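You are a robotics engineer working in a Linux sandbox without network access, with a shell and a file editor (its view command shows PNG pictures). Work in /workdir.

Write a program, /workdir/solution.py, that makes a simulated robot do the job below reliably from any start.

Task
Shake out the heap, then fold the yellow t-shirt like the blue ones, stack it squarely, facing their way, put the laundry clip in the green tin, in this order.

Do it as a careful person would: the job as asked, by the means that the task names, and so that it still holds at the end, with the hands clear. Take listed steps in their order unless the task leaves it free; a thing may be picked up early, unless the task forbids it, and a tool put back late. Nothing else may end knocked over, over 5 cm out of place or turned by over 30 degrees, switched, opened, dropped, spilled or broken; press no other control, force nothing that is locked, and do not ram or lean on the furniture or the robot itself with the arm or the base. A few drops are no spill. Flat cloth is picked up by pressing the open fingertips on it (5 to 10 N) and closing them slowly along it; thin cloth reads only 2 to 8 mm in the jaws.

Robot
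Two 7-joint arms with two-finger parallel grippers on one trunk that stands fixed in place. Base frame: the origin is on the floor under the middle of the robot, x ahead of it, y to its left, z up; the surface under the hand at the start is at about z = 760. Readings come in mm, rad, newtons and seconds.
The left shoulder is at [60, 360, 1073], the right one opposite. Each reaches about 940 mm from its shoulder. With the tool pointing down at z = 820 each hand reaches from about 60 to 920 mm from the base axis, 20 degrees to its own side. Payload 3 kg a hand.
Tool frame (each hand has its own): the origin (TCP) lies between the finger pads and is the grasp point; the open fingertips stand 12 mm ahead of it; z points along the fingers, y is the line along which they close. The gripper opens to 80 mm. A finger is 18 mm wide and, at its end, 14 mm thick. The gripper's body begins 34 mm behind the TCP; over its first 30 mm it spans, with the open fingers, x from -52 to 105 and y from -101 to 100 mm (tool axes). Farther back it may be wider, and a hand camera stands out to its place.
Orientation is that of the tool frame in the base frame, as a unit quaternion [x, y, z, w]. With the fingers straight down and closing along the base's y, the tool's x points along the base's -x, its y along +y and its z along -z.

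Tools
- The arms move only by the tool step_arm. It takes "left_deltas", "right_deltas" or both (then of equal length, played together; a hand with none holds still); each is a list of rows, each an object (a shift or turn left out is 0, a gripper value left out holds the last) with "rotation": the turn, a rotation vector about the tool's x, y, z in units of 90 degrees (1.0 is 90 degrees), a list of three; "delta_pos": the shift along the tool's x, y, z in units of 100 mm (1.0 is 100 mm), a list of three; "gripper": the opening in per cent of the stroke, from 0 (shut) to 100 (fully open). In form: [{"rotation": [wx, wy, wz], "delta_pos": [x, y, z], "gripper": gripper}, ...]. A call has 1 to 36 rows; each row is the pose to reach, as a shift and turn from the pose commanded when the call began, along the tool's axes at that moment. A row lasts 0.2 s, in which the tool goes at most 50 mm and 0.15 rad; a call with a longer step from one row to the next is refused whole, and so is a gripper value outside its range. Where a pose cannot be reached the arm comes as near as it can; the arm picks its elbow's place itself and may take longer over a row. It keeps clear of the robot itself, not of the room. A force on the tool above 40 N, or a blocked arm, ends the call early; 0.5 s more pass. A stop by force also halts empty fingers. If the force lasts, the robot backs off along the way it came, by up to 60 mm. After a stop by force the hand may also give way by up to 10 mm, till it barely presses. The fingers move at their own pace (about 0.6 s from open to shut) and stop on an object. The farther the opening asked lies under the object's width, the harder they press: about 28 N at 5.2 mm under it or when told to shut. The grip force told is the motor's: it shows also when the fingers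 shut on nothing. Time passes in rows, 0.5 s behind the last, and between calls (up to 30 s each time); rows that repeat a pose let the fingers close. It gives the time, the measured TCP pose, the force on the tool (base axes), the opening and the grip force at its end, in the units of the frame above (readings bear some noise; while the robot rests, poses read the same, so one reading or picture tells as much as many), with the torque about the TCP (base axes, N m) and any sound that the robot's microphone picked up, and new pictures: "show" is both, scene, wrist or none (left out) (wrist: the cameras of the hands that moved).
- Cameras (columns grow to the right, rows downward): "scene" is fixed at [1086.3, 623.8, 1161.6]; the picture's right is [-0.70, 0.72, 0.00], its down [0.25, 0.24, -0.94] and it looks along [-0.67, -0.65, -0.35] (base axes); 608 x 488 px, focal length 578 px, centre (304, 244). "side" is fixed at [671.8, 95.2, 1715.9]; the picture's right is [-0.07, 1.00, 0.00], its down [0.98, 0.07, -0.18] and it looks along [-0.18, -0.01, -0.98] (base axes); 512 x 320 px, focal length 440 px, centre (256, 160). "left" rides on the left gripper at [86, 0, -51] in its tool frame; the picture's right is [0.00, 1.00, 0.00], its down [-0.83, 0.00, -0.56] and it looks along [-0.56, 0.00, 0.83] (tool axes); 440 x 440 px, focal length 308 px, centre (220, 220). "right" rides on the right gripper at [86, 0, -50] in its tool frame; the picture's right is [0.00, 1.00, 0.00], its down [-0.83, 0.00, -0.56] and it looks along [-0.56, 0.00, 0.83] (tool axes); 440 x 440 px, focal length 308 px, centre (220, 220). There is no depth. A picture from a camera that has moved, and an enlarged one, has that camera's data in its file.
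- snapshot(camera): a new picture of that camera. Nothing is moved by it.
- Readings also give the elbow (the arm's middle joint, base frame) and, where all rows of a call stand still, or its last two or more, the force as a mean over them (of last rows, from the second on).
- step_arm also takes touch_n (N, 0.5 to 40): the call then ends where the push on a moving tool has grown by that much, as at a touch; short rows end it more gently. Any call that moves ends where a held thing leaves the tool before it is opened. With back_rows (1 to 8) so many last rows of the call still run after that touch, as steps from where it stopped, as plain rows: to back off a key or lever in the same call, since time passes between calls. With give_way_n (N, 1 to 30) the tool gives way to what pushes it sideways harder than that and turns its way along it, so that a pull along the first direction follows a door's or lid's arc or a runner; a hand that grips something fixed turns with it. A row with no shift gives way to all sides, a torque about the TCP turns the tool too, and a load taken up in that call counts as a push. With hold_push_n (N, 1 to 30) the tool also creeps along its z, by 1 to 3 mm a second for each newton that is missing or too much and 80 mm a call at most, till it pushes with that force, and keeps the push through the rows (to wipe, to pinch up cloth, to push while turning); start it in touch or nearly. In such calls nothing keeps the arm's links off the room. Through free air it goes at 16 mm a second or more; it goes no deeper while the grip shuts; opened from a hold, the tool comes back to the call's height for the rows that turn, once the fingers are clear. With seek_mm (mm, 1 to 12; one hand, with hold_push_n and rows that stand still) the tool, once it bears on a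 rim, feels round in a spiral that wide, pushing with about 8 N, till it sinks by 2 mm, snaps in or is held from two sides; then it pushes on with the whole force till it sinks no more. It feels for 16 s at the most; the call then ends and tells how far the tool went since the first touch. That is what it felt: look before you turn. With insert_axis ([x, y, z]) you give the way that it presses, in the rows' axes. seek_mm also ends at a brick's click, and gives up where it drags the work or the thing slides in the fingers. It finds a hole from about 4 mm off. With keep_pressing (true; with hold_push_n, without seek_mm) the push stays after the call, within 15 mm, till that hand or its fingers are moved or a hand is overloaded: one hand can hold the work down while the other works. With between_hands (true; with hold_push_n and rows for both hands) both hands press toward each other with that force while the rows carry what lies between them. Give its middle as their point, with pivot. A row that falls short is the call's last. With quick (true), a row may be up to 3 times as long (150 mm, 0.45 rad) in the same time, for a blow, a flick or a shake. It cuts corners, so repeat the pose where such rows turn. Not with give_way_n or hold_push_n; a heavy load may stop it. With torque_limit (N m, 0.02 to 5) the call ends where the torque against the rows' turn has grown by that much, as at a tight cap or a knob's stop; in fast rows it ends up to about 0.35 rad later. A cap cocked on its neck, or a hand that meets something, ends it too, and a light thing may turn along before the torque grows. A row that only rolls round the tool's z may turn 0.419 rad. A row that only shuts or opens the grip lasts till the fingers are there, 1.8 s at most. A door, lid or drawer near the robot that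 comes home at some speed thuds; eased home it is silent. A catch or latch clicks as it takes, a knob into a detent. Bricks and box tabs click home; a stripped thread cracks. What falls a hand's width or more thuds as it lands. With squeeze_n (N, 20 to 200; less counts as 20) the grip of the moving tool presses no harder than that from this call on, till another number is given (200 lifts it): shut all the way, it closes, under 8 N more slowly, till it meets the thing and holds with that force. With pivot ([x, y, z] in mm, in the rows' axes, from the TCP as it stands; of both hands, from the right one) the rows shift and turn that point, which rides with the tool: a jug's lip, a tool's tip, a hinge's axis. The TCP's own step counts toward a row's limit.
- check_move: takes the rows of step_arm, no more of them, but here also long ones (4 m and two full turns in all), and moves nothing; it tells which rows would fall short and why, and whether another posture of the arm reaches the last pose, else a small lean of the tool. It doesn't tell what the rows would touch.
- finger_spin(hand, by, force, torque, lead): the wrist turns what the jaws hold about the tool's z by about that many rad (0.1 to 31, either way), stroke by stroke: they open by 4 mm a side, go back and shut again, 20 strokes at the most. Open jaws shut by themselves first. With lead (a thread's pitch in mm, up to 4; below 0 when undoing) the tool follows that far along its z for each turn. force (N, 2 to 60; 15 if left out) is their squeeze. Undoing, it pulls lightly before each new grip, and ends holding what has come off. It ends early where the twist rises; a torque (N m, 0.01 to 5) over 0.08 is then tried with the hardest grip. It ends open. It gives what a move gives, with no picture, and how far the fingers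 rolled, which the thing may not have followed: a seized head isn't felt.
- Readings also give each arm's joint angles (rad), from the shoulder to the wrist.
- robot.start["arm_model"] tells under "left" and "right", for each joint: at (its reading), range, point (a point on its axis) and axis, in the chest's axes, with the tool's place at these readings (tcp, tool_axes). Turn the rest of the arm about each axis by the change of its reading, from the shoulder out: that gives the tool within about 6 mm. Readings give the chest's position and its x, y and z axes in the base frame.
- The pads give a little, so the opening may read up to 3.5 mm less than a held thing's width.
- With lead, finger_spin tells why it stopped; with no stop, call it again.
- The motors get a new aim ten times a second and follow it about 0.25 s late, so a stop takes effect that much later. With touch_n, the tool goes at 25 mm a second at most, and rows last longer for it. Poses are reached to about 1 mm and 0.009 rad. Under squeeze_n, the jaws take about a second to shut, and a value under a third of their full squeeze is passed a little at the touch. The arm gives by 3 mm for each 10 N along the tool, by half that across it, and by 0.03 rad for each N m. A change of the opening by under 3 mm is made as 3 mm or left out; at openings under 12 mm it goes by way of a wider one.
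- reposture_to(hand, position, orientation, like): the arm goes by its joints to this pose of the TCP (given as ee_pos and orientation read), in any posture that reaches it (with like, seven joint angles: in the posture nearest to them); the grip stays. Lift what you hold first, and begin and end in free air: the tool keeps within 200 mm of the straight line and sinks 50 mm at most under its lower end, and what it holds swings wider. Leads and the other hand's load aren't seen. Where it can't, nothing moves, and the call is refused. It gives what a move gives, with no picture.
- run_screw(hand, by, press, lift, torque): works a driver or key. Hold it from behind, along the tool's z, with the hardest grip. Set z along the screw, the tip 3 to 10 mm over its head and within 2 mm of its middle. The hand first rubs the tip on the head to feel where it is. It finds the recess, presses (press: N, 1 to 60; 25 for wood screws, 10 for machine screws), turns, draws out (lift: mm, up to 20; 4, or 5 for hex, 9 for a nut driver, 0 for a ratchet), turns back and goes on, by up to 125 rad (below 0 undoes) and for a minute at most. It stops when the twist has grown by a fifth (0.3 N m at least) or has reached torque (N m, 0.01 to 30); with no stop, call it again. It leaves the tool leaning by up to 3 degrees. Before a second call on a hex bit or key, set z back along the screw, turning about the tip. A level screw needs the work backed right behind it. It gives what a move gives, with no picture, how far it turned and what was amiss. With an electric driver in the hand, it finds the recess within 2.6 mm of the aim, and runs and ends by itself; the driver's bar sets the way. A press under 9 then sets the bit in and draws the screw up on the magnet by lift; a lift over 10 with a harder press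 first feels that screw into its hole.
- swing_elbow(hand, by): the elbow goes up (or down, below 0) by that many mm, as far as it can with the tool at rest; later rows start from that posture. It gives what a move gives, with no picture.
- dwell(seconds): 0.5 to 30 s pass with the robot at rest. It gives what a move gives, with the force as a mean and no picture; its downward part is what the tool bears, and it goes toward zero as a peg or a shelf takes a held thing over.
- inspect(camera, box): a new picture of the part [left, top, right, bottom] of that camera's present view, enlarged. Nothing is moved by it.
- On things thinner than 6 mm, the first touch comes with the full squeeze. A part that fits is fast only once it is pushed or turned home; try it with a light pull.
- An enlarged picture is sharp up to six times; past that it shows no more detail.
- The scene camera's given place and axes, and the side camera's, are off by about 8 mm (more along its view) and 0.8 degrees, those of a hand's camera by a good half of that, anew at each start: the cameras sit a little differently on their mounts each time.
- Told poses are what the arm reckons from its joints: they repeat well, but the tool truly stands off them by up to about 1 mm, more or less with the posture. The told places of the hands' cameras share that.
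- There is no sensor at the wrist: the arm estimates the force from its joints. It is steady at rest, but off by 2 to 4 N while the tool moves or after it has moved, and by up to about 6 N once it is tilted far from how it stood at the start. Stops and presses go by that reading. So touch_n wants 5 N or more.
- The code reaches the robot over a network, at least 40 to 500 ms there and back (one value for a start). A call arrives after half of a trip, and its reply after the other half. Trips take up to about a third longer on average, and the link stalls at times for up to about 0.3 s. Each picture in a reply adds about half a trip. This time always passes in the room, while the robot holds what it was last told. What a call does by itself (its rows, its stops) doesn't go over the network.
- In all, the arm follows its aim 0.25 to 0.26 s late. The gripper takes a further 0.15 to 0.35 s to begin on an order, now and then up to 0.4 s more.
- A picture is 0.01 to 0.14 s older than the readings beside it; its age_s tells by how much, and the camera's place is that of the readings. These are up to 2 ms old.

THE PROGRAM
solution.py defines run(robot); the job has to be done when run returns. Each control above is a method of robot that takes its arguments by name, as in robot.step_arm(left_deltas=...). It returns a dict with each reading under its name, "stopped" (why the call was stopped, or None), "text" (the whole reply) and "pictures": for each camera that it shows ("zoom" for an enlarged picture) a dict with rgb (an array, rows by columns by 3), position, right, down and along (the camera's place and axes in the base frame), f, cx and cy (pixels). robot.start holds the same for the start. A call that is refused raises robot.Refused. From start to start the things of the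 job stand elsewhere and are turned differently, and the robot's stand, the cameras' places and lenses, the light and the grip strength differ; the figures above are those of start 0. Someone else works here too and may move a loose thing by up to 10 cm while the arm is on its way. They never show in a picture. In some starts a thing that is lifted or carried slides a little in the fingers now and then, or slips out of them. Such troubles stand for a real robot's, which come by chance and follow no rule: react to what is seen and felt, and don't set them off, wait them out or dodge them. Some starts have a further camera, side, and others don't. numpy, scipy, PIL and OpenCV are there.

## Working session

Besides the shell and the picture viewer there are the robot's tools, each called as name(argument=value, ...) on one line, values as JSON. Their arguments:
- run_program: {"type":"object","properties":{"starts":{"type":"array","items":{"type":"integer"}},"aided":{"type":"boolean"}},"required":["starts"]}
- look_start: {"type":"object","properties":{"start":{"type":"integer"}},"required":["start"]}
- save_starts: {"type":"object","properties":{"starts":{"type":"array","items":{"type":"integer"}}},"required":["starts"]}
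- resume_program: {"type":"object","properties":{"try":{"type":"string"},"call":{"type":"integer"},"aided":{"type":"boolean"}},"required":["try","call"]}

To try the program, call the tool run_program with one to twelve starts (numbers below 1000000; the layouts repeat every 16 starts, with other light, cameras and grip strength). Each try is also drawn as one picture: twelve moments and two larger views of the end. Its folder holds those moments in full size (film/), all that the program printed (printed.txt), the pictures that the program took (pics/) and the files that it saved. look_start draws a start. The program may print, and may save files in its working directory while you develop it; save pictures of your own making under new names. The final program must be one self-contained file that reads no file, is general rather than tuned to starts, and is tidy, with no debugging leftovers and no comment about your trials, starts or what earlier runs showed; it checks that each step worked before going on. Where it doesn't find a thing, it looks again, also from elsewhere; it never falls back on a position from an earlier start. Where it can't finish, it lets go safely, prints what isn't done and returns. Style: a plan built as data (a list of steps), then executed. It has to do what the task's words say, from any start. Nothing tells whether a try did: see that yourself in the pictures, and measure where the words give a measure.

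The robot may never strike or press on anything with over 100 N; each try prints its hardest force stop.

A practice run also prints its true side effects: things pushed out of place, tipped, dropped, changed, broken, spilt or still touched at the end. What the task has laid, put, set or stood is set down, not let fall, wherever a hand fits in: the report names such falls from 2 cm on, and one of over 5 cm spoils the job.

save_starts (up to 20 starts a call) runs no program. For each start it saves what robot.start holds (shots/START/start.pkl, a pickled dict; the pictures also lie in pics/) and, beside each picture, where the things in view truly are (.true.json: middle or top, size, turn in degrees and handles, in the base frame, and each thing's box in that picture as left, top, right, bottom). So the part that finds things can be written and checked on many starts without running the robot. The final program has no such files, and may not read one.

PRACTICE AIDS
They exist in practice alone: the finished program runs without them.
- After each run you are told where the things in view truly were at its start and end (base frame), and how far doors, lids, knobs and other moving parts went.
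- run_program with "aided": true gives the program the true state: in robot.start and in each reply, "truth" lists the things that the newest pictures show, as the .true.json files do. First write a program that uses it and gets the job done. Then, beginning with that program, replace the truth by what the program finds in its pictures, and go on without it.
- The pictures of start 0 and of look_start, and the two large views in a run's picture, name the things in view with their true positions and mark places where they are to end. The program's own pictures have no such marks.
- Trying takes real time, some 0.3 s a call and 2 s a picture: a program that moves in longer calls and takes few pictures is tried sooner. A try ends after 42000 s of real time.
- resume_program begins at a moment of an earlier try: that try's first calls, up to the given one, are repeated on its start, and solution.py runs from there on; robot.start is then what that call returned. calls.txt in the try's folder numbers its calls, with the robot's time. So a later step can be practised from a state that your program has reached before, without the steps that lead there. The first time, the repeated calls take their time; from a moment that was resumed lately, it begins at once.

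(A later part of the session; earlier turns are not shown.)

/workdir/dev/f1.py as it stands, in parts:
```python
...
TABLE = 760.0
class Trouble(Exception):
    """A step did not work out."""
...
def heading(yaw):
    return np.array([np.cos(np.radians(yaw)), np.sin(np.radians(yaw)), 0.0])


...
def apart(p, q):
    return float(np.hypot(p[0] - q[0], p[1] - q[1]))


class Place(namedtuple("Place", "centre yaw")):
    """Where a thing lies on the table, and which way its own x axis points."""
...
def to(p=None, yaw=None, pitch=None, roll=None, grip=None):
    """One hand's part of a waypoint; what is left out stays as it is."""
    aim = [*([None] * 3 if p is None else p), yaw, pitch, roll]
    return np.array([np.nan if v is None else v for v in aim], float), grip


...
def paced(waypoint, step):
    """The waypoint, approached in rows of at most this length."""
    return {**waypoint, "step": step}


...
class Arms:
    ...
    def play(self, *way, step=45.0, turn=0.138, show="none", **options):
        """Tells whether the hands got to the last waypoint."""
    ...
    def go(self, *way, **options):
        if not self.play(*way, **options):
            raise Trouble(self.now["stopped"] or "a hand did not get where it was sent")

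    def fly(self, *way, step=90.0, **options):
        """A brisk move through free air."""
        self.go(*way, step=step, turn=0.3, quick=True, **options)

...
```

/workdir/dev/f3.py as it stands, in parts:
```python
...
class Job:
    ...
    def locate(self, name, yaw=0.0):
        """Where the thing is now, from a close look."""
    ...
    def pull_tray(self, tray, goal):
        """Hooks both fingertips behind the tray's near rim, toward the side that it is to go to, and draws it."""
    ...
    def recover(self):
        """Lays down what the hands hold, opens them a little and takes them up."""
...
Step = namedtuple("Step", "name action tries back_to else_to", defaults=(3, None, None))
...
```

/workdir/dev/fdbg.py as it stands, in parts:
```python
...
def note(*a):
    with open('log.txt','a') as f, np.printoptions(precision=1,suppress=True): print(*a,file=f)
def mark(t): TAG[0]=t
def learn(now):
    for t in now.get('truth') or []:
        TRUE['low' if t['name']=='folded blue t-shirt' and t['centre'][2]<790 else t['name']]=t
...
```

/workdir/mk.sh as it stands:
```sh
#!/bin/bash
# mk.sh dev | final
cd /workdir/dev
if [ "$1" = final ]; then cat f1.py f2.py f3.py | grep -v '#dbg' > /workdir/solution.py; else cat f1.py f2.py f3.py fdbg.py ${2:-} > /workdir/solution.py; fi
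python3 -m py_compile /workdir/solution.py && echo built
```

```bash
cd /workdir/dev; cat > x2.py <<'E'

def setup(job):
    learn(job.arms.now); s=job.arms.now
    job.k=int(s['left_ee_pos'][0]*10)+int(s['right_ee_pos'][0]*10)
def push2(self,tray,distance,yaw,mode):
    goal = Place(tray.centre + distance * heading((tray.yaw + yaw) / 2), yaw)
    left = np.clip(-170 * (yaw - tray.yaw) / distance, -35, 35); arms=self.arms
    pp={'pile':26,'touch':4,'narrow':4,'steep':13}[mode]
    def at(place, ahead, height): return {"left": to(place.at(ahead, left, TABLE + height), place.yaw, pp, 0, 60 if mode=='narrow' else 80)}
    if mode=='pile':
        arms.fly(at(tray,-180,130),paced(at(tray,-156,66),40))
        mark('pushed!'); arms.go(paced(at(tray,-143,32),18),at(tray,-121,28),at(tray,-115,24),at(goal,-109,24),step=15)
        arms.go(at(goal,-121,32),at(goal,-160,110))
    else:
        arms.fly(at(tray, -170, 130), paced(at(tray, -164, 55), 40))
        arms.go(at(tray,-162,16.5),step=13)
        mark('pushed!')
        ok=arms.play(at(tray, -148, 16.5), at(goal, -148, 16.5), step=15,**({'touch_n':14} if mode=='touch' else {}))
        if not ok: note('TEXT',arms.now['text'][:900].replace('\n',' | ')); raise Trouble(arms.now['stopped'])
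        arms.go(at(goal, -162, 22), at(goal, -175, 110))
    return goal
def cycles(self):
    V=['pile','touch','pile','steep','pile']
    for i in range(10):
        m=V[i%5]
        t=self.locate('tray')
        if t.centre[0]>760: self.places['tray']=self.pull_tray(t,Place(np.array([715,275,0.]),4)); t=self.locate('tray')
        try: g=push2(self,t,130,t.yaw+(-10,6)[i%2],m); self.places['tray']=g; r='ok'
        except Trouble as e: r=str(e)[11:90]; self.recover(); g=None
        t2=self.locate('tray'); note('RES',m,r,'moved %.0f'%apart(t.centre,t2.centre),g and (t2.centre-g.centre)[:2],g and round(t2.yaw-g.yaw))
PLAN=PLAN[:3]+[Step('cycles',cycles,1)]
E
cd ..; ./mk.sh dev x2.py
```

```text
built
```

run_program(starts=[0,6,9,11], aided=true)

```text
start 0: the program ran to its end; ended at 245 s after 114 calls; force stops 3, the hardest at 40 N; side effects: tee tin was pushed out of place; tee tray was pushed out of place; picture: runs/021_start0/film.png
truly, at the start (base frame, mm): yellow t-shirt middle [707.0, -97.0, 793.0], its own corners (two of the hem, then the upper outer ends) [[645.0, -97.0, 762.0], [700.0, -90.0, 761.0], [739.0, -191.0, 761.0], [664.0, -25.0, 761.0]], the middle of its top edge [796.0, -117.0, 762.0], 19% lying open; laundry clip middle [623.0, 158.0, 768.0], turned 70.0 degrees; tee tin top [616.0, 305.0, 764.0], turned -84.0 degrees; green tin middle [616.0, 305.0, 775.0], turned -84.0 degrees
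truly, at the end (base frame, mm): yellow t-shirt middle [707.0, -97.0, 793.0], its own corners (two of the hem, then the upper outer ends) [[645.0, -97.0, 762.0], [700.0, -90.0, 761.0], [739.0, -191.0, 761.0], [664.0, -25.0, 761.0]], the middle of its top edge [796.0, -117.0, 762.0], 19% lying open; laundry clip middle [643.0, 660.0, 768.0], turned -180.0 degrees; tee tin top [616.0, 530.0, 764.0], turned -84.0 degrees; folded blue t-shirt middle [805.0, 281.0, 795.0], turned -82.0 degrees; flat wooden tray middle [788.0, 280.0, 764.0], turned -84.0 degrees; folded blue t-shirt middle [812.0, 279.0, 774.0], turned -84.0 degrees; green tin middle [616.0, 530.0, 775.0], turned -84.0 degrees; shallow wicker basket middle [695.0, -467.0, 790.0], turned -93.0 degrees
Not done: cycles (stopped in row 7 (left hand): the force on the tool passed its limit at 40 N (the readings are from after the stop); the commanded pose is now the measured one)

start 6: the program ran to its end; ended at 249 s after 131 calls; force stops 0; side effects: tee tray was pushed out of place; tee tin was pushed out of place; picture: runs/021_start6/film.png
truly, at the start (base frame, mm): yellow t-shirt middle [707.0, -97.0, 793.0], its own corners (two of the hem, then the upper outer ends) [[645.0, -97.0, 762.0], [700.0, -90.0, 761.0], [739.0, -191.0, 761.0], [664.0, -25.0, 761.0]], the middle of its top edge [796.0, -117.0, 762.0], 19% lying open; laundry clip middle [628.0, 133.0, 768.0], turned 81.0 degrees; tee tin top [626.0, 349.0, 764.0], turned -83.0 degrees; green tin middle [626.0, 349.0, 775.0], turned -83.0 degrees; cup of rice middle [940.0, -230.0, 786.0], turned 0.0 degrees; walnut middle [898.0, -359.0, 783.0], turned -150.0 degrees; shallow wicker basket middle [691.0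, -488.0, 790.0], turned -90.0 degrees; folded blue t-shirt middle [840.0, 168.0, 795.0], turned -98.0 degrees; walnut middle [898.0, -401.0, 783.0], turned -30.0 degrees; nut bowl middle [910.0, -380.0, 781.0], turned 0.0 degrees; folded blue t-shirt middle [849.0, 153.0, 774.0], turned -101.0 degrees; walnut middle [934.0, -380.0, 783.0], turned 90.0 degrees; flat wooden tray middle [846.0, 164.0, 764.0], turned -99.0 degrees
truly, at the end (base frame, mm): yellow t-shirt middle [707.0, -97.0, 793.0], its own corners (two of the hem, then the upper outer ends) [[645.0, -97.0, 762.0], [700.0, -90.0, 761.0], [739.0, -191.0, 761.0], [664.0, -25.0, 761.0]], the middle of its top edge [796.0, -117.0, 762.0], 19% lying open; laundry clip middle [638.0, 660.0, 768.0], turned 180.0 degrees; folded blue t-shirt middle [866.0, 284.0, 795.0], turned -83.0 degrees; flat wooden tray middle [849.0, 286.0, 764.0], turned -85.0 degrees; folded blue t-shirt middle [874.0, 282.0, 774.0], turned -86.0 degrees; green tin middle [615.0, 529.0, 775.0], turned -82.0 degrees; shallow wicker basket middle [691.0, -488.0, 790.0], turned -90.0 degrees

start 9: the program ran to its end; ended at 282 s after 125 calls; force stops 1, the hardest at 40 N; side effects: tee tray was pushed out of place; tee tin was pushed out of place; picture: runs/021_start9/film.png
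truly, at the start (base frame, mm): yellow t-shirt middle [703.0, -103.0, 793.0], its own corners (two of the hem, then the upper outer ends) [[765.0, -103.0, 762.0], [710.0, -110.0, 761.0], [671.0, -9.0, 761.0], [746.0, -175.0, 761.0]], the middle of its top edge [614.0, -83.0, 762.0], 20% lying open; laundry clip middle [600.0, 187.0, 768.0], turned -81.0 degrees; tee tin top [621.0, 321.0, 764.0], turned -96.0 degrees; green tin middle [621.0, 321.0, 775.0], turned -96.0 degrees; cup of rice middle [940.0, -230.0, 786.0], turned 0.0 degrees; walnut middle [898.0, -359.0, 783.0], turned -150.0 degrees; shallow wicker basket middle [694.0, -465.0, 790.0], turned -87.0 degrees; nut bowl middle [910.0, -380.0, 781.0], turned 0.0 degrees; walnut middle [898.0, -401.0, 783.0], turned -30.0 degrees; walnut middle [934.0, -380.0, 783.0], turned 90.0 degrees
truly, at the end (base frame, mm): yellow t-shirt middle [703.0, -103.0, 793.0], its own corners (two of the hem, then the upper outer ends) [[765.0, -103.0, 762.0], [710.0, -110.0, 761.0], [671.0, -9.0, 761.0], [746.0, -175.0, 761.0]], the middle of its top edge [614.0, -83.0, 762.0], 20% lying open; laundry clip middle [632.0, 658.0, 768.0], turned 3.0 degrees; tee tin top [632.0, 529.0, 764.0], turned -95.0 degrees; folded blue t-shirt middle [859.0, 295.0, 795.0], turned -79.0 degrees; flat wooden tray middle [846.0, 295.0, 764.0], turned -82.0 degrees; folded blue t-shirt middle [871.0, 296.0, 774.0], turned -82.0 degrees; green tin middle [632.0, 529.0, 775.0], turned -95.0 degrees; shallow wicker basket middle [694.0, -465.0, 790.0], turned -87.0 degrees

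start 11: the program ran to its end; ended at 253 s after 125 calls; force stops 1, the hardest at 40 N; side effects: tee tin was pushed out of place; picture: runs/021_start11/film.png
truly, at the start (base frame, mm): yellow t-shirt middle [703.0, -3.0, 793.0], its own corners (two of the hem, then the upper outer ends) [[765.0, -3.0, 762.0], [710.0, -10.0, 761.0], [671.0, 91.0, 761.0], [746.0, -75.0, 761.0]], the middle of its top edge [614.0, 17.0, 762.0], 20% lying open; laundry clip middle [649.0, 250.0, 768.0], turned -60.0 degrees; tee tin top [636.0, 411.0, 764.0], turned -86.0 degrees; green tin middle [636.0, 411.0, 775.0], turned -86.0 degrees; shallow wicker basket middle [700.0, -382.0, 790.0], turned -90.0 degrees
truly, at the end (base frame, mm): yellow t-shirt middle [703.0, -3.0, 793.0], its own corners (two of the hem, then the upper outer ends) [[765.0, -3.0, 762.0], [710.0, -10.0, 761.0], [671.0, 91.0, 761.0], [746.0, -75.0, 761.0]], the middle of its top edge [614.0, 17.0, 762.0], 20% lying open; laundry clip middle [646.0, 661.0, 768.0], turned 3.0 degrees; tee tin top [631.0, 530.0, 764.0], turned -86.0 degrees; folded blue t-shirt middle [864.0, 291.0, 795.0], turned -81.0 degrees; flat wooden tray middle [847.0, 291.0, 764.0], turned -83.0 degrees; folded blue t-shirt middle [872.0, 292.0, 774.0], turned -83.0 degrees; green tin middle [631.0, 530.0, 775.0], turned -86.0 degrees; shallow wicker basket middle [700.0, -382.0, 790.0], turned -90.0 degrees
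```

```bash
cd /workdir; grep -h ^RES runs/021_start*/log.txt | sort | sed 's/RES //' | awk '{printf "%s | ", $0} NR%3==0{print ""}'; echo; grep -h ^TEXT runs/021_start*/log.txt | cut -c1-420 | head -4
```

```text
pile ok moved 130 [ 0. -2.] -1 | pile ok moved 130 [ 0. -2.] -1 | pile ok moved 130 [ 0. -4.] -2 | 
pile ok moved 130 [ 0. -4.] -3 | pile ok moved 130 [0. 0.] 1 | pile ok moved 130 [0. 0.] 1 | 
pile ok moved 130 [0. 0.] 2 | pile ok moved 130 [0. 0.] 2 | pile ok moved 130 [0. 2.] 1 | 
pile ok moved 130 [0. 2.] 1 | pile ok moved 132 [ 2. -2.] -2 | pile ok moved 132 [ 2. -2.] -2 | 
pile ok moved 132 [ 2. -2.] -3 | pile ok moved 132 [ 2. -4.] -2 | pile ok moved 132 [ 2. -4.] 1 | 
pile ok moved 132 [2. 0.] 0 | pile ok moved 132 [2. 0.] 0 | pile ok moved 132 [2. 2.] 0 | 
pile ok moved 132 [2. 2.] 0 | pile ok moved 132 [2. 4.] 1 | pile ok moved 133 [ 4. -6.] -4 | 
pile ok moved 133 [ 4. -6.] -4 | pile ok moved 134 [ 4. -6.] -4 | steep ok moved 130 [0. 0.] 0 | 
steep ok moved 132 [ 0. 12.] 0 | steep ok moved 132 [2. 2.] 0 | steep ok moved 134 [4. 4.] 0 | 
steep row 4 (left hand): the force on the tool passed its limit at 40 N (the readings moved 10 None None | steep row 4 (left hand): the force on the tool passed its limit at 40 N (the readings moved 22 None None | steep row 5 (left hand): the force on the tool passed its limit at 40 N (the readings moved 34 None None | 
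touch ok moved 128 [-2. -2.] 0 | touch ok moved 130 [-2. 12.] 0 | touch ok moved 130 [0. 0.] 0 | 
touch ok moved 130 [0. 2.] 0 | touch ok moved 130 [0. 2.] 0 | touch ok moved 130 [0. 2.] 0 | 
touch row 4 (left hand): the force on the tool changed by as much as was asked; the c moved 36 None None | touch row 7 (left hand): the force on the tool passed its limit at 40 N (the readings moved 64 None None | 
TEXT time: 96.5 | left_ee_pos: [642.4, 253.6, 777.0] | left_orientation: [-0.059, 0.998, 0.003, 0.034] | left_ft_force: [-1.7, 0.1, 0.3] | left_torque: [0.03, -0.02, -0.26] | left_opening: 79.8 | left_gripper_force: 0.2 | left_joint angles: [-0.248, 0.661, 0.398, 2.049, -0.59, 0.471, 0.712] | left_elbow: [314.0, 391.1, 1275.2] | right_ee_pos: [560.2, -429.3, 1099.9] | right_orientation: [0.0, 1.0, 0.0, 0.0] | right_f
TEXT time: 141.3 | left_ee_pos: [594.9, 256.6, 776.8] | left_orientation: [-0.044, 0.993, 0.006, 0.11] | left_ft_force: [-1.2, -1.3, -0.8] | left_torque: [0.14, -0.03, -0.23] | left_opening: 79.8 | left_gripper_force: 0.0 | left_joint angles: [-0.185, 0.557, 0.272, 2.257, -0.944, 0.211, 1.035] | left_elbow: [294.0, 381.2, 1299.0] | right_ee_pos: [559.9, -429.3, 1099.9] | right_orientation: [0.0, 1.0, 0.0, 0.0] | righ
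TEXT time: 124.8 | left_ee_pos: [607.6, 261.1, 775.3] | left_orientation: [-0.047, 0.993, 0.009, 0.11] | left_ft_force: [0.4, -0.4, 2.0] | left_torque: [0.17, 0.02, 0.09] | left_opening: 79.7 | left_gripper_force: 0.1 | left_joint angles: [-0.141, 0.571, 0.23, 2.227, -0.86, 0.209, 0.967] | left_elbow: [299.0, 375.1, 1296.0] | right_ee_pos: [560.0, -345.2, 1100.0] | right_orientation: [0.0, 1.0, 0.0, 0.0] | right_ft_f
TEXT time: 182.9 | left_ee_pos: [608.8, 279.1, 777.2] | left_orientation: [-0.007, 0.999, 0.002, 0.032] | left_ft_force: [3.6, 2.3, -1.7] | left_torque: [-0.37, 0.47, -0.16] | left_opening: 79.5 | left_gripper_force: 0.0 | left_joint angles: [-0.454, 0.639, 0.536, 2.166, -0.771, 0.456, 0.703] | left_elbow: [298.9, 429.9, 1284.0] | right_ee_pos: [560.1, -441.5, 1100.6] | right_orientation: [0.0, 1.0, 0.0, 0.0] | right
```

```bash
cd /workdir; cat mk.sh; wc -l dev/f1.py dev/f2.py dev/f3.py dev/fdbg.py; cat dev/f1.py
```

```text
#!/bin/bash
# mk.sh dev | final
cd /workdir/dev
if [ "$1" = final ]; then cat f1.py f2.py f3.py | grep -v '#dbg' > /workdir/solution.py; else cat f1.py f2.py f3.py fdbg.py ${2:-} > /workdir/solution.py; fi
python3 -m py_compile /workdir/solution.py && echo built
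  229 dev/f1.py
  280 dev/f2.py
  532 dev/f3.py
   39 dev/fdbg.py
 1080 total
"""Shakes out the yellow t-shirt, folds it onto the pile of blue ones and puts the laundry clip in the green tin.

The shirt is hung from both hands and trailed onto the table, first by its sleeves and then by its hem, till it lies
flat and face up. It is folded across by a pinch along its waist, and its sides are folded in as it is laid on the
pile. Both hands must reach the pile for that, so its tray is slid nearer and back again afterwards.

Lengths are in mm and angles in degrees, in the robot's base frame.
"""
from collections import namedtuple
from contextlib import suppress

import cv2
import numpy as np
from scipy import ndimage
from scipy.spatial.transform import Rotation

X, Y, Z = np.eye(3)
HANDS = ("left", "right")
SIDE = {"left": 1.0, "right": -1.0}
SHOULDER = {hand: np.array([60.0, 360.0 * SIDE[hand], 1073.0]) for hand in HANDS}
FINGERS_DOWN = np.diag([-1.0, 1.0, -1.0])
WRIST_REACH = 706.0
CAMERA = np.array([86.0, 0.0, -51.0])
CAMERA_CORNERS = np.array([[x, y, z] for x, z in ((69, -62), (86, -50), (104, -38)) for y in (-22, 22)], float)
TABLE = 760.0


class Trouble(Exception):
    """A step did not work out."""


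def unit(v):
    return np.asarray(v, float) / max(np.linalg.norm(v), 1e-9)


def heading(yaw):
    return np.array([np.cos(np.radians(yaw)), np.sin(np.radians(yaw)), 0.0])


def bearing(v):
    return float(np.degrees(np.arctan2(v[1], v[0])))


def nearest(yaw, about, period=180.0):
    return (yaw - about + period / 2) % period - period / 2 + about


def level(p, z=0.0):
    return np.array([p[0], p[1], z], float)


def apart(p, q):
    return float(np.hypot(p[0] - q[0], p[1] - q[1]))


class Place(namedtuple("Place", "centre yaw")):
    """Where a thing lies on the table, and which way its own x axis points."""

    def at(self, ahead, left=0.0, z=0.0):
        return level(self.centre, z) + ahead * heading(self.yaw) + left * heading(self.yaw + 90)

    def local(self, points):
        return (np.asarray(points)[..., :2] - self.centre[:2]) @ np.c_[heading(self.yaw), heading(self.yaw + 90)][:2]

    def covers(self, points, size, margin=0.0):
        return (np.abs(self.local(points)) < np.array(size[:2]) / 2 + margin).all(-1)


# ---------------------------------------------------------------- moving

def tool_axes(yaw, pitch=0.0, roll=0.0):
    """Fingers down, then pitched away from the camera's side, rolled, and turned about the vertical."""
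    return Rotation.from_euler("ZXY", [yaw, roll, -pitch], degrees=True).as_matrix() @ FINGERS_DOWN


def stretch(hand, p, axes):
    """How far the wrist is from the shoulder with the tool at this pose."""
    out = p - 207.0 * axes[:, 2] - SHOULDER[hand]
    return np.linalg.norm(out - 88.0 * unit(out - (out @ axes[:, 2]) * axes[:, 2]))


def leaned(hand, p, axes):
    """The tool's axes, leaned away from the shoulder as far as it takes to reach p."""
    if stretch(hand, p, axes) <= WRIST_REACH:
        return axes
    hinge = unit(np.cross(axes[:, 2], p - SHOULDER[hand]))
    low, high = 0.0, 1.1
    for _ in range(9):
        middle = (low + high) / 2
        if stretch(hand, p, Rotation.from_rotvec(hinge * middle).as_matrix() @ axes) > WRIST_REACH:
            low = middle
        else:
            high = middle
    return Rotation.from_rotvec(hinge * high).as_matrix() @ axes


def rotation_from(a, b):
    return Rotation.from_matrix(a.T @ b).as_rotvec()


def to(p=None, yaw=None, pitch=None, roll=None, grip=None):
    """One hand's part of a waypoint; what is left out stays as it is."""
    aim = [*([None] * 3 if p is None else p), yaw, pitch, roll]
    return np.array([np.nan if v is None else v for v in aim], float), grip


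def pair(middle, span, turn=0.0, pitch=(0, 0), tilt=(0, 0), grip=None):
    """Both hands side by side with their cameras outward; turn swings the left one away from the robot.

    Pitch leans a hand toward its camera, tilt leans it toward the side that faced the robot before the turn.
    """
    half = heading(90 - turn) * span / 2
    return {hand: to(np.asarray(middle) + SIDE[hand] * half, -90 * SIDE[hand] - turn, p, t * SIDE[hand], grip)
            for hand, p, t in zip(HANDS, pitch, tilt)}


def paced(waypoint, step):
    """The waypoint, approached in rows of at most this length."""
    return {**waypoint, "step": step}


PAUSE = {}
Row = namedtuple("Row", "p axes grip aim")


class Arms:
    """Plays waypoints, each a dict of to() by hand, as rows of step_arm."""

    def __init__(self, robot):
        self.robot = robot
        self.now = robot.start
        self.told = {hand: (self.position(hand), self.axes(hand)) for hand in HANDS}
        self.aim = {}
        for hand in HANDS:
            yaw, roll, pitch = Rotation.from_matrix(self.axes(hand) @ FINGERS_DOWN).as_euler("ZXY", degrees=True)
            self.aim[hand] = np.r_[self.position(hand), nearest(yaw, -45 * SIDE[hand], 360), -pitch, roll]

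    def position(self, hand):
        return np.array(self.now[hand + "_ee_pos"], float)

    def axes(self, hand):
        return Rotation.from_quat(self.now[hand + "_orientation"]).as_matrix()

    def opening(self, hand):
        return self.now[hand + "_opening"]

    def shifted(self, shift, hands=HANDS, grip=None):
        return {hand: to(self.aim[hand][:3] + shift, grip=grip) for hand in hands}

    def rows(self, way, step, turn):
        hands = [hand for hand in HANDS if any(hand in waypoint for waypoint in way)]
        aim = {hand: self.aim[hand] for hand in hands}
        last = {hand: self.told[hand] for hand in hands}
        rows = []
        for waypoint in way:
            wish = {hand: waypoint.get(hand, to()) for hand in hands}
            change = {hand: np.nan_to_num(wish[hand][0] - aim[hand]) for hand in hands}
            stride = waypoint.get("step", step)
            count = int(np.ceil(max(max(np.linalg.norm(c[:3]) / stride, np.radians(np.linalg.norm(c[3:])) / turn, 1)
                                    for c in change.values()) - 1e-6))
            for _ in range(count):
                aim = {hand: aim[hand] + change[hand] / count for hand in hands}
                pose = {hand: (a[:3], leaned(hand, a[:3], tool_axes(*a[3:]))) for hand, a in aim.items()}
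                moves = {hand: (pose[hand][0] - last[hand][0], rotation_from(last[hand][1], pose[hand][1]))
                         for hand in hands}
                parts = int(np.ceil(max(max(np.linalg.norm(d) / (stride + 4), np.linalg.norm(r) / (turn + 0.008), 1)
                                        for d, r in moves.values())))
                for k in np.arange(1, parts + 1) / parts:
                    rows.append({hand: Row(last[hand][0] + k * d, last[hand][1] @ Rotation.from_rotvec(k * r).as_matrix(),
                                           wish[hand][1], aim[hand]) for hand, (d, r) in moves.items()})
                last = pose
        return rows

    def delta(self, hand, row):
        p, axes = self.told[hand]
        delta = {"delta_pos": (axes.T @ (row.p - p) / 100).tolist(),
                 "rotation": (rotation_from(axes, row.axes) / (np.pi / 2)).tolist()}
        if row.grip is not None:
            delta["gripper"] = float(np.clip(row.grip / 0.8, 0, 100))
        return delta

    def miss(self, hand, row):
        """How far the hand is from a row; a turn counts as the travel of a point 150 mm away."""
        return max(np.linalg.norm(self.position(hand) - row.p),
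                   150 * np.linalg.norm(rotation_from(self.axes(hand), row.axes)))

    def play(self, *way, step=45.0, turn=0.138, show="none", **options):
        """Tells whether the hands got to the last waypoint."""
        rows = self.rows(way, step, turn)
        pressing = "hold_push_n" in options
        for first in range(0, len(rows), 36):
            batch = rows[first:first + 36]
            deltas = {hand + "_deltas": [self.delta(hand, row[hand]) for row in batch] for hand in batch[0]}
            self.now = self.robot.step_arm(**deltas, **options, show=show if first + 36 >= len(rows) else "none")
            arrived = not self.now["stopped"]
            for hand, row in batch[-1].items():
                self.aim[hand] = row.aim
                if self.now["stopped"] or pressing or self.miss(hand, row) > 14:
                    reached = min((row[hand] for row in batch), key=lambda row: self.miss(hand, row))
                    self.aim[hand] = np.r_[self.position(hand), reached.aim[3:]]
                    arrived &= pressing or self.miss(hand, row) < 30
                true_to_row = np.linalg.norm(rotation_from(self.axes(hand), row.axes)) < 0.03
                self.told[hand] = (self.position(hand), row.axes if true_to_row else self.axes(hand))
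            if not arrived:
                return False
        return True

    def go(self, *way, **options):
        if not self.play(*way, **options):
            raise Trouble(self.now["stopped"] or "a hand did not get where it was sent")

    def fly(self, *way, step=90.0, **options):
        """A brisk move through free air."""
        self.go(*way, step=step, turn=0.3, quick=True, **options)

    def unwind(self):
        """Brings arms whose upper joints have wound up against each other back to the posture they began in."""
        for hand in HANDS:
            like = np.array(self.robot.start[hand + "_joint angles"])
            if abs(self.now[hand + "_joint angles"][2] - like[2]) > 0.7:
                like[6] += SIDE[hand] * np.radians(self.aim[hand][3])
                with suppress(self.robot.Refused):
                    self.now = self.robot.reposture_to(hand=hand, position=self.position(hand).tolist(), like=like.tolist(),
                                                       orientation=list(self.now[hand + "_orientation"]))
                    self.told[hand] = (self.position(hand), self.axes(hand))
                log(self, 'unwind')  #dbg

    def view(self, hand):
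        return self.now["pictures"][hand]
```

```bash
cd /workdir; cat dev/f3.py | head -420
```

```text
# ---------------------------------------------------------------- the job

SIZES = {"clip": CLIP_SIZE, "tin": TIN_SIZE, "pile": PILE_SIZE, "tray": TRAY_SIZE}
SEARCH_SPOTS = [(760, 330), (760, 560), (760, 100), (760, -130), (700, 760)]
CROSS_FOLD = 25
PACKET_HALF_WIDTH = 88
PILE_TOP = TABLE + PILE_SIZE[2]


class Job:
    def __init__(self, robot):
        self.arms = Arms(robot)
        self.camera_error = np.zeros(2)
        self.places = {}
        self.home = {}
        self.edge = self.dock = self.fold_line = self.shirt = None
        self.shakes = 0

    @property
    def rim(self):
        """The y of the basket's left rim."""
        return self.places["basket"].at(0, BASKET_SIZE[1] / 2)[1]

    @property
    def lane(self):
        """The y of the middle of the free table between the basket and the tray."""
        left = self.places["tray"].at(-TRAY_SIZE[0] / 2, -TRAY_SIZE[1] / 2)[1]
        return max((self.rim + left) / 2, left - 225)

    # Looking

    def picture(self, hand):
        picture = dict(self.arms.view(hand))
        if hand == "left":
            picture["position"] = picture["position"] - self.arms.axes(hand)[:, :2] @ self.camera_error
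        return picture

    def clear(self):
        """A waypoint that takes both hands straight up, above all things on the table."""
        return {hand: to(level(aim, max(aim[2], TABLE + 150))) for hand, aim in self.arms.aim.items()}

    def look(self, hand, p, yaw=0.0, pitch=0.0):
        """A picture with the hand at this pose; the other hand makes room."""
        other = HANDS[hand == "left"]
        aside = p[1] - SIDE[hand] * max(400, SIDE[hand] * (p[1] - self.arms.aim[other][1]))
        self.arms.play(self.clear(), {hand: to(p, yaw, pitch, 0, 80), other: to([560, aside, 1100], 0, 0, 0, 80)}, PAUSE,
                       step=90, turn=0.3, quick=True, show="wrist")
        return self.picture(hand)

    def peer(self, spot, height, yaw=0.0, hand="left"):
        """A slanting picture with the spot in its middle."""
        return self.look(hand, level(spot, TABLE + height) - heading(yaw) * (0.68 * height - 52), yaw)

    def view_pile(self):
        """A picture from straight above the pile."""
        mark('overlook')  #dbg
        return self.look("left", self.places["tray"].at(0, 0, PILE_TOP + 340) - tool_axes(-90, -34) @ CAMERA, -90, -34)

    def find(self, name, picture, near):
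        if name == "tray":
            return find_tray(picture, near, self.edge)
        return {"clip": find_clip, "tin": find_tin, "pile": find_pile}[name](picture, near)

    def search(self, name):
        """Looks along the table from high up till the thing shows, and notes what else is in view."""
        last = [self.places[name].centre] if name in self.places else []
        for spot in last + SEARCH_SPOTS:
            picture = self.peer(spot, 360)
            self.edge = self.edge or find_table_edge(picture)
            wanted = {"clip", "tin", "pile"} - set(self.places) | {name}
            found = {thing: self.find(thing, picture, spot) for thing in wanted}
            self.places.update({thing: place for thing, place in found.items() if place})
            if found[name]:
                return
        raise Trouble(f"the {name} is not in view")

    def locate(self, name, yaw=0.0):
        """Where the thing is now, from a close look."""
        for attempt in range(3):
            if attempt or name not in self.places:
                self.search(name)
            last = self.places[name]
            spot = last.at(-100) if name == "tray" else last.centre
            place = self.find(name, self.peer(spot, 200 + SIZES[name][2], yaw), last.centre)
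            if place:
                self.places[name] = place
                compare(self, name, place)  #dbg
                return place
        raise Trouble(f"the {name} is not in view")

    def view_shirt(self, hands=("left",), z=TABLE + 4):
        mark('look')  #dbg
        self.arms.play(self.clear(), pair(level(self.shirt, 1080), 330, grip=80), PAUSE,
                       step=90, turn=0.3, quick=True, show="wrist")
        cloth = Cloth([self.picture(hand) for hand in hands], self.shirt, z, self.edge)
        self.shirt = cloth.points.mean(0)
        self.arms.unwind()
        return cloth

    def find_shirt(self):
        for spot in [(760, 0), (760, -300), (760, 300)]:
            area = Map(spot, 260, 330)
            picture = self.peer(spot, 360, hand="right")
            cloth = area.lay(picture, shirt_in(picture), TABLE + 40) > 0.5
            if cloth.sum() * CELL ** 2 > 12000:
                return area.xy[cloth].mean(0)
        raise Trouble("the shirt is not in view")

    def calibrate(self):
        """Looks at the tin from two sides, which tells how far the left camera sits off its told place."""
        for _ in range(2):
            (first, a), (second, b) = [(self.locate("tin", yaw).centre[:2], self.arms.axes("left")[:2, :2])
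                                       for yaw in (0, -90)]
            error = np.linalg.solve(a - b, first - second)
            note('camera error', error.round(1))  #dbg
            if np.linalg.norm(error) < 20:
                self.camera_error += error
                return

    def survey(self):
        self.shirt = self.find_shirt()
        beside = self.shirt - [10, 340]
        basket = find_basket(self.peer(beside, 400, hand="right"), beside)
        self.places["basket"] = basket or Place(level(beside - [0, 300]), 0.0)
        compare(self, 'basket', self.places["basket"])  #dbg
        self.search("pile")
        if self.edge is None:
            raise Trouble("the table's edge is not in view")
        self.places["tray"] = self.places["pile"]
        self.home["tray"] = self.locate("tray")
        self.calibrate()
        self.fold_line = max(self.rim + 32, -125)
        self.dock = Place(np.array([self.edge + 145, self.fold_line + 385, 0]), 10.0)
        note('edge', self.edge, 'rim', self.rim, 'fold', self.fold_line, 'shirt', self.shirt)  #dbg

    # The clip, the tin and the tray

    def carry_clip(self, goal, floor):
        """Takes the clip and sets it down at the goal, on a floor this far above the table."""
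        arms = self.arms
        clip = self.locate("clip")
        yaw = nearest(clip.yaw, -45)
        mark('over clip')  #dbg
        arms.fly({"left": to(clip.at(0, 0, TABLE + 110), yaw, grip=50)}, PAUSE, show="wrist")
        seen = find_clip(self.picture("left"), clip.centre)
        if not seen or apart(seen.centre, clip.centre) > 12:
            raise Trouble("the clip has moved")
        arms.go({"left": to(seen.at(0, 0, TABLE + 36))}, step=40)
        arms.go({"left": to(seen.at(0, 0, TABLE + 17))}, step=10, touch_n=10)
        mark('clip')  #dbg
        arms.go({"left": to(grip=0)})
        if not 10 < arms.opening("left") < 28:
            raise Trouble("the clip is not in the fingers")
        arms.go({"left": to(seen.at(0, 0, TABLE + 62))}, {"left": to(goal.at(0, 0, TABLE + 62), nearest(goal.yaw, -45))})
        arms.play({"left": to(goal.at(0, 0, TABLE + 18 + floor))}, step=10, touch_n=10)
        if arms.opening("left") < 10:
            raise Trouble("the clip has slipped out")
        arms.go({"left": to(grip=30)}, {"left": to(goal.at(0, 0, TABLE + 110))})
        self.places["clip"] = goal

    def shift_tin(self, goal):
        """Draws the tin along the table by its end wall, with the fingers inside it."""
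        for _ in range(4):
            tin = self.locate("tin", -90)
            self.home.setdefault("tin", tin)
            if apart(tin.centre, goal.centre) < 20:
                return
            end = np.sign(tin.local(goal.centre)[0])
            aim = Place(goal.centre, nearest(goal.yaw, tin.yaw))
            mark('tin')  #dbg
            self.arms.fly({"left": to(tin.at(20 * end, 0, TABLE + 90), tin.yaw, grip=22)},
                          paced({"left": to(tin.at(20 * end, 0, TABLE + 24))}, 25),
                          paced({"left": to(aim.at(45 * end, 0, TABLE + 24), aim.yaw)}, 20),
                          {"left": to(aim.at(35 * end, 0, TABLE + 26))}, {"left": to(aim.at(35 * end, 0, TABLE + 90))})
            self.places["tin"] = aim
        raise Trouble("the tin does not go where it should")

    def pull_tray(self, tray, goal):
        """Hooks both fingertips behind the tray's near rim, toward the side that it is to go to, and draws it."""
        arms = self.arms
        back, left = tray.local(goal.centre) * [-1, 1]
        left = np.clip(130 * left / max(back, 1), -48, 48)

        def at(place, ahead, height):
            return {"left": to(place.at(ahead, left, TABLE + height), place.yaw, 20, 0, 80)}

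        arms.fly(at(tray, -180, 130), paced(at(tray, -156, 66), 40))
        arms.go(paced(at(tray, -143, 32), 18), at(tray, -113, 28), PAUSE, at(tray, -122, 28), step=12)
        mark('hooked!')  #dbg
        arms.play(at(tray, -122, 20.5), step=5, touch_n=8)
        if arms.position("left")[2] < TABLE + 23:
            mark('slid!')  #dbg
            arms.go(at(goal, -122, 20.5), step=15)
            tray = goal
        arms.go(at(tray, -121, 32), at(tray, -160, 110))
        return tray

    def push_tray(self, tray, distance, yaw):
        """Pushes the tray ahead with both fingertips against its near wall, turning it to the yaw on the way."""
        goal = Place(tray.centre + distance * heading((tray.yaw + yaw) / 2), yaw)
        left = np.clip(-170 * (yaw - tray.yaw) / distance, -50, 50)

        def at(place, ahead, height):
            return {"left": to(place.at(ahead, left, TABLE + height), place.yaw, PP, 0, 80)}

        self.arms.fly(at(tray, -170, 130), paced(at(tray, -164, 55), 40))
        mark('pushed!')  #dbg
        self.arms.go(paced(at(tray, -162, PH), 13), at(tray, -147, PH), at(goal, -147, PH), step=PS)
        self.arms.go(at(goal, -162, 22), at(goal, -175, 110))
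        return goal

    def slide_tray(self, goal, slack):
        """Pushes or pulls the tray till it stands at the goal; a way to the side takes a pull and a push."""
        for _ in range(6):
            tray = self.locate("tray")
            ahead, left = (goal.centre - tray.centre)[:2]
            if np.hypot(ahead, left) < slack and abs(tray.yaw - goal.yaw) < 0.6 * slack:
                return
            nearer = goal.centre - X * max(0, ahead + 0.7 * abs(left))
            if ahead > max(abs(left), 5):
                self.places["tray"] = self.push_tray(tray, ahead, goal.yaw)
            elif nearer[0] < self.dock.centre[0] - 12:
                self.places["tray"] = self.push_tray(tray, abs(left) + 10, goal.yaw)
            else:
                self.places["tray"] = self.pull_tray(tray, Place(nearer, goal.yaw))
        raise Trouble("the tray does not go where it should")

    def make_room(self):
        """Moves the tin out of the tray's way."""
        tin = self.places["tin"]
        free = max(self.dock.centre[1] + 255, self.home["tray"].centre[1] + 185)
        if tin.centre[1] < free:
            self.shift_tin(Place(np.array([tin.centre[0], free + 20, 0]), tin.yaw))

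    def set_clip_aside(self):
        self.carry_clip(Place(np.array([self.edge + 90, self.places["tin"].centre[1] + 130, 0]), 0.0), 0)

    def widen_lane(self):
        """Has the tray stand back from the shirt's room, and farther to the left than at first if need be."""
        goal = self.home["tray"]
        if goal.centre[1] < self.dock.centre[1] - 10:
            goal = Place(self.dock.centre + [50, 20, 0], 5.0)
        if apart(self.places["tray"].centre, goal.centre) > 10:
            self.slide_tray(goal, 30)

    def fetch_tray(self):
        self.slide_tray(self.dock, 18)

    def return_tray(self):
        self.slide_tray(self.home["tray"], 30)

    def return_tin(self):
        if "tin" in self.home:
            self.shift_tin(self.home["tin"])

    def stow_clip(self):
        self.carry_clip(self.locate("tin", -90), 5)
        tin = self.locate("tin", -90)
        clip = find_clip(self.picture("left"), tin.centre)
        if not clip or not tin.covers(clip.centre, TIN_SIZE, -12):
            raise Trouble("the clip is not in the tin")

    # The shirt

    def camera_pitch(self, place, pitch):
        """The pitch, lessened till the camera of a hand that pinches here clears the basket and the pile."""
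        while pitch > -12:
            corners = place.at(0, 0, TABLE + 14) + CAMERA_CORNERS @ tool_axes(place.yaw, pitch).T
            if not any((self.places[name].covers(corners, size, margin) & (corners[:, 2] < TABLE + size[2] + 3)).any()
                       for name, size, margin in (("basket", BASKET_SIZE, 10), ("tray", PILE_SIZE, 2))):
                break
            pitch -= 1
        return pitch

    def pinch(self, holds, gap, force=7, pitch=(0, 0), thick=0):
        """Presses the open fingertips of both hands on the cloth and closes them along it."""
        pitches = {hand: self.camera_pitch(holds[hand], wish) for hand, wish in zip(HANDS, pitch)}
        note('pinch', holds, pitches)  #dbg

        def above(height):
            return {hand: to(hold.at(0, 0, TABLE + height), hold.yaw, pitches[hand], 0, gap) for hand, hold in holds.items()}

        mark('over')  #dbg
        self.arms.fly(above(170), paced(above(70), 50), paced(above(21 + thick), 25))
        mark('pinched!')  #dbg
        self.arms.go(*[{hand: to(grip=grip) for hand in HANDS} for grip in (gap, gap, 0)], hold_push_n=force)
        self.check_hold()

    def check_hold(self, hands=HANDS):
        for hand in hands:
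            if self.arms.opening(hand) < 0.8:
                raise Trouble(f"the {hand} hand holds no cloth")

    def shake(self, stroke, times):
        mark('shaken!')  #dbg
        self.arms.go(*[self.arms.shifted(np.array(stroke) * k) for k in [1, 0] * times + [0]],
                     step=140, turn=0.43, quick=True)
        self.check_hold()

    def let_go(self, gap=45):
        return {hand: to(grip=gap) for hand in HANDS}

    def shake_out(self):
        """Hangs the shirt by its two outermost points, shakes it and trails it onto the table, the hem nearest."""
        arms, cloth = self.arms, self.view_shirt(HANDS)
        margin = 7 + 4 * (self.shakes % 3)
        self.shakes += 1
        holds = {hand: cloth.hold_near(tip, -90 * SIDE[hand], 40, margin) for hand, tip in cloth.tips().items()}
        span = min(apart(holds["left"].centre, holds["right"].centre), 340)

        def at(x, z, span):
            return pair([x, self.lane, z], span)

        self.pinch(holds, 40, pitch=(10, 10), thick=3)
        mark('hang')  #dbg
        arms.fly(arms.shifted(130 * Z), at(660, 1050, span), at(520, 1170, span), step=70)
        mark('widened')  #dbg
        taut = not arms.play(at(520, 1170, 378), step=15, touch_n=7)
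        self.check_hold()
        span = apart(arms.position("left"), arms.position("right")) - 14 * taut
        arms.go(at(520, 1170, span))
        self.shake((40, 0, -70), 3)
        mark('trail!')  #dbg
        arms.go(paced(at(self.edge - 58, 960, span), 80), at(680, 880, span), at(self.edge + 212, 900, span),
                step=55, quick=True)
        span = min(span, 250)
        arms.go(at(self.edge + 252, 822, span), self.let_go(), at(self.edge + 245, 910, span))
        self.shirt = np.array([670, self.lane])

    def spread(self):
        """Hangs the shirt by the corners of its hem and lays it out toward the side that brings its front up."""
        arms = self.arms
        found = self.view_shirt().hem()
        if not found:
            raise Trouble("the hem does not lie flat")
        hem, width = found
        inset = max(32, self.edge + 36 - hem.centre[0])
        reach = {hand: width / 2 - 18 for hand in HANDS}
        while self.places["tray"].covers(hem.at(inset + 32, reach["left"]), TRAY_SIZE, 16):
            reach["left"] -= 4
        span = min(sum(reach.values()) - 5, 258)

        def at(x, z):
            return pair([x, self.lane, z], span)

        self.pinch({hand: Place(hem.at(inset, SIDE[hand] * reach[hand]), hem.yaw - 90 * SIDE[hand]) for hand in HANDS}, 36)
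        mark('hang')  #dbg
        arms.fly(arms.shifted(100 * Z), at(620, 1100), at(500, 1210), step=70)
        self.shake((40, 0, -60), 2)
        mark('trail!')  #dbg
        arms.go(paced(at(self.edge - 58, 990), 80), at(680, 915), at(765, 920), step=55, quick=True, show="wrist")
        self.check_hold()
        pictures = [self.picture(hand) for hand in HANDS]
        if any(map(shows_print, pictures)):
            mark('forward!')  #dbg
            arms.go(at(808, 895), at(815, 815))
        elif not hangs_across(pictures, (self.edge + 25, self.lane - 110), (self.edge + 25, self.lane + 110)):
            raise Trouble("the shirt does not hang by its hem")
        else:
            mark('lifted!')  #dbg
            arms.fly(at(780, 1060), at(862, 1185), PAUSE, step=60)
            mark('draped!')  #dbg
            arms.go(at(862, 1150), at(460, 800))
        arms.go(self.let_go(), arms.shifted(100 * Z))
        self.shirt = np.array([690, self.lane])

    def fold_across(self):
        """Lifts the shirt by a ridge across its waist, turns it and lays it down with the collar to the left."""
        arms, cloth = self.arms, self.view_shirt()
        shirt = cloth.face((0, 180), 0.75)
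        if not shirt:
            raise Trouble("the shirt's front does not show")
        waist = Place(shirt.at(-CROSS_FOLD), nearest(shirt.yaw, 0))
        reach = {hand: cloth.extent(waist.centre, heading(waist.yaw + 90 * SIDE[hand])) - 26 for hand in HANDS}
        note('shirt', shirt, reach)  #dbg
        if not all(105 < r < 165 for r in reach.values()):
            raise Trouble("the shirt does not lie flat")
        reach = {hand: min(r, 136) for hand, r in reach.items()}
        self.pinch({hand: Place(waist.at(0, SIDE[hand] * reach[hand]), waist.yaw - 90 * SIDE[hand]) for hand in HANDS}, 36)
        span = sum(reach.values())
        sense = -1 if np.cos(np.radians(shirt.yaw)) > 0 else 1
        x = self.edge + 102 + sense * (reach["left"] - reach["right"]) / 2

        def at(y, z, share=1.0, lean=1.0):
            pitch, tilt = (0, share * (20 - 5 * lean)), np.array([20, -30]) * min(1, 1.5 * share) * lean
            return pair([x, y, z], span, 90 * sense * share, pitch[::sense], tilt[::sense])

        mark('hang')  #dbg
        arms.fly(arms.shifted(50 * Z), at(self.lane, 1060, 0), step=55)
        self.shake((0, 0, -40), 1)
        start = self.fold_line + 240
        mark('turned!')  #dbg
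        arms.go(*[at(self.lane + (start - self.lane) * k, 1060 - 55 * k, k) for k in (0.25, 0.5, 0.75, 1)], step=40)
        self.check_hold()
        mark('folded!')  #dbg
        arms.go(at(self.fold_line + 135, 900, lean=0.8), at(self.fold_line + 50, 825, lean=0.25),
                paced(at(self.fold_line + 8, 796, lean=0.0), 25), step=40)
        arms.go(self.let_go(40), arms.shifted(130 * Z))
        self.part()
        self.shirt = np.array([self.edge + 127, self.fold_line + 110])
        shirt = self.view_shirt(z=TABLE + 7).face([90], 0.45)
        if not shirt:
            raise Trouble("the folded shirt's front does not show")
        self.dock.centre[1] = shirt.at(150, -PACKET_HALF_WIDTH)[1] + 214

    def part(self):
        """Takes the hands away from each other, each to its own side."""
        self.arms.fly({hand: to(aim[:3] + 170 * SIDE[hand] * Y + 60 * Z) for hand, aim in self.arms.aim.items()})

    def fold_onto_pile(self):
        """Lifts the shirt by a ridge along one side of the collar, and lays it to and fro on the pile."""
        pile = self.places["pile"] = find_pile(self.view_pile(), self.places["tray"].centre) or self.places["tray"]
        compare(self, 'pile', pile)  #dbg
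        arms, cloth = self.arms, self.view_shirt(z=TABLE + 7)
        shirt = cloth.face([90], 0.45)
        if not shirt:
            raise Trouble("the shirt's front does not show")
        fold = 60 - cloth.extent(shirt.at(60, -PACKET_HALF_WIDTH), -heading(shirt.yaw))
```

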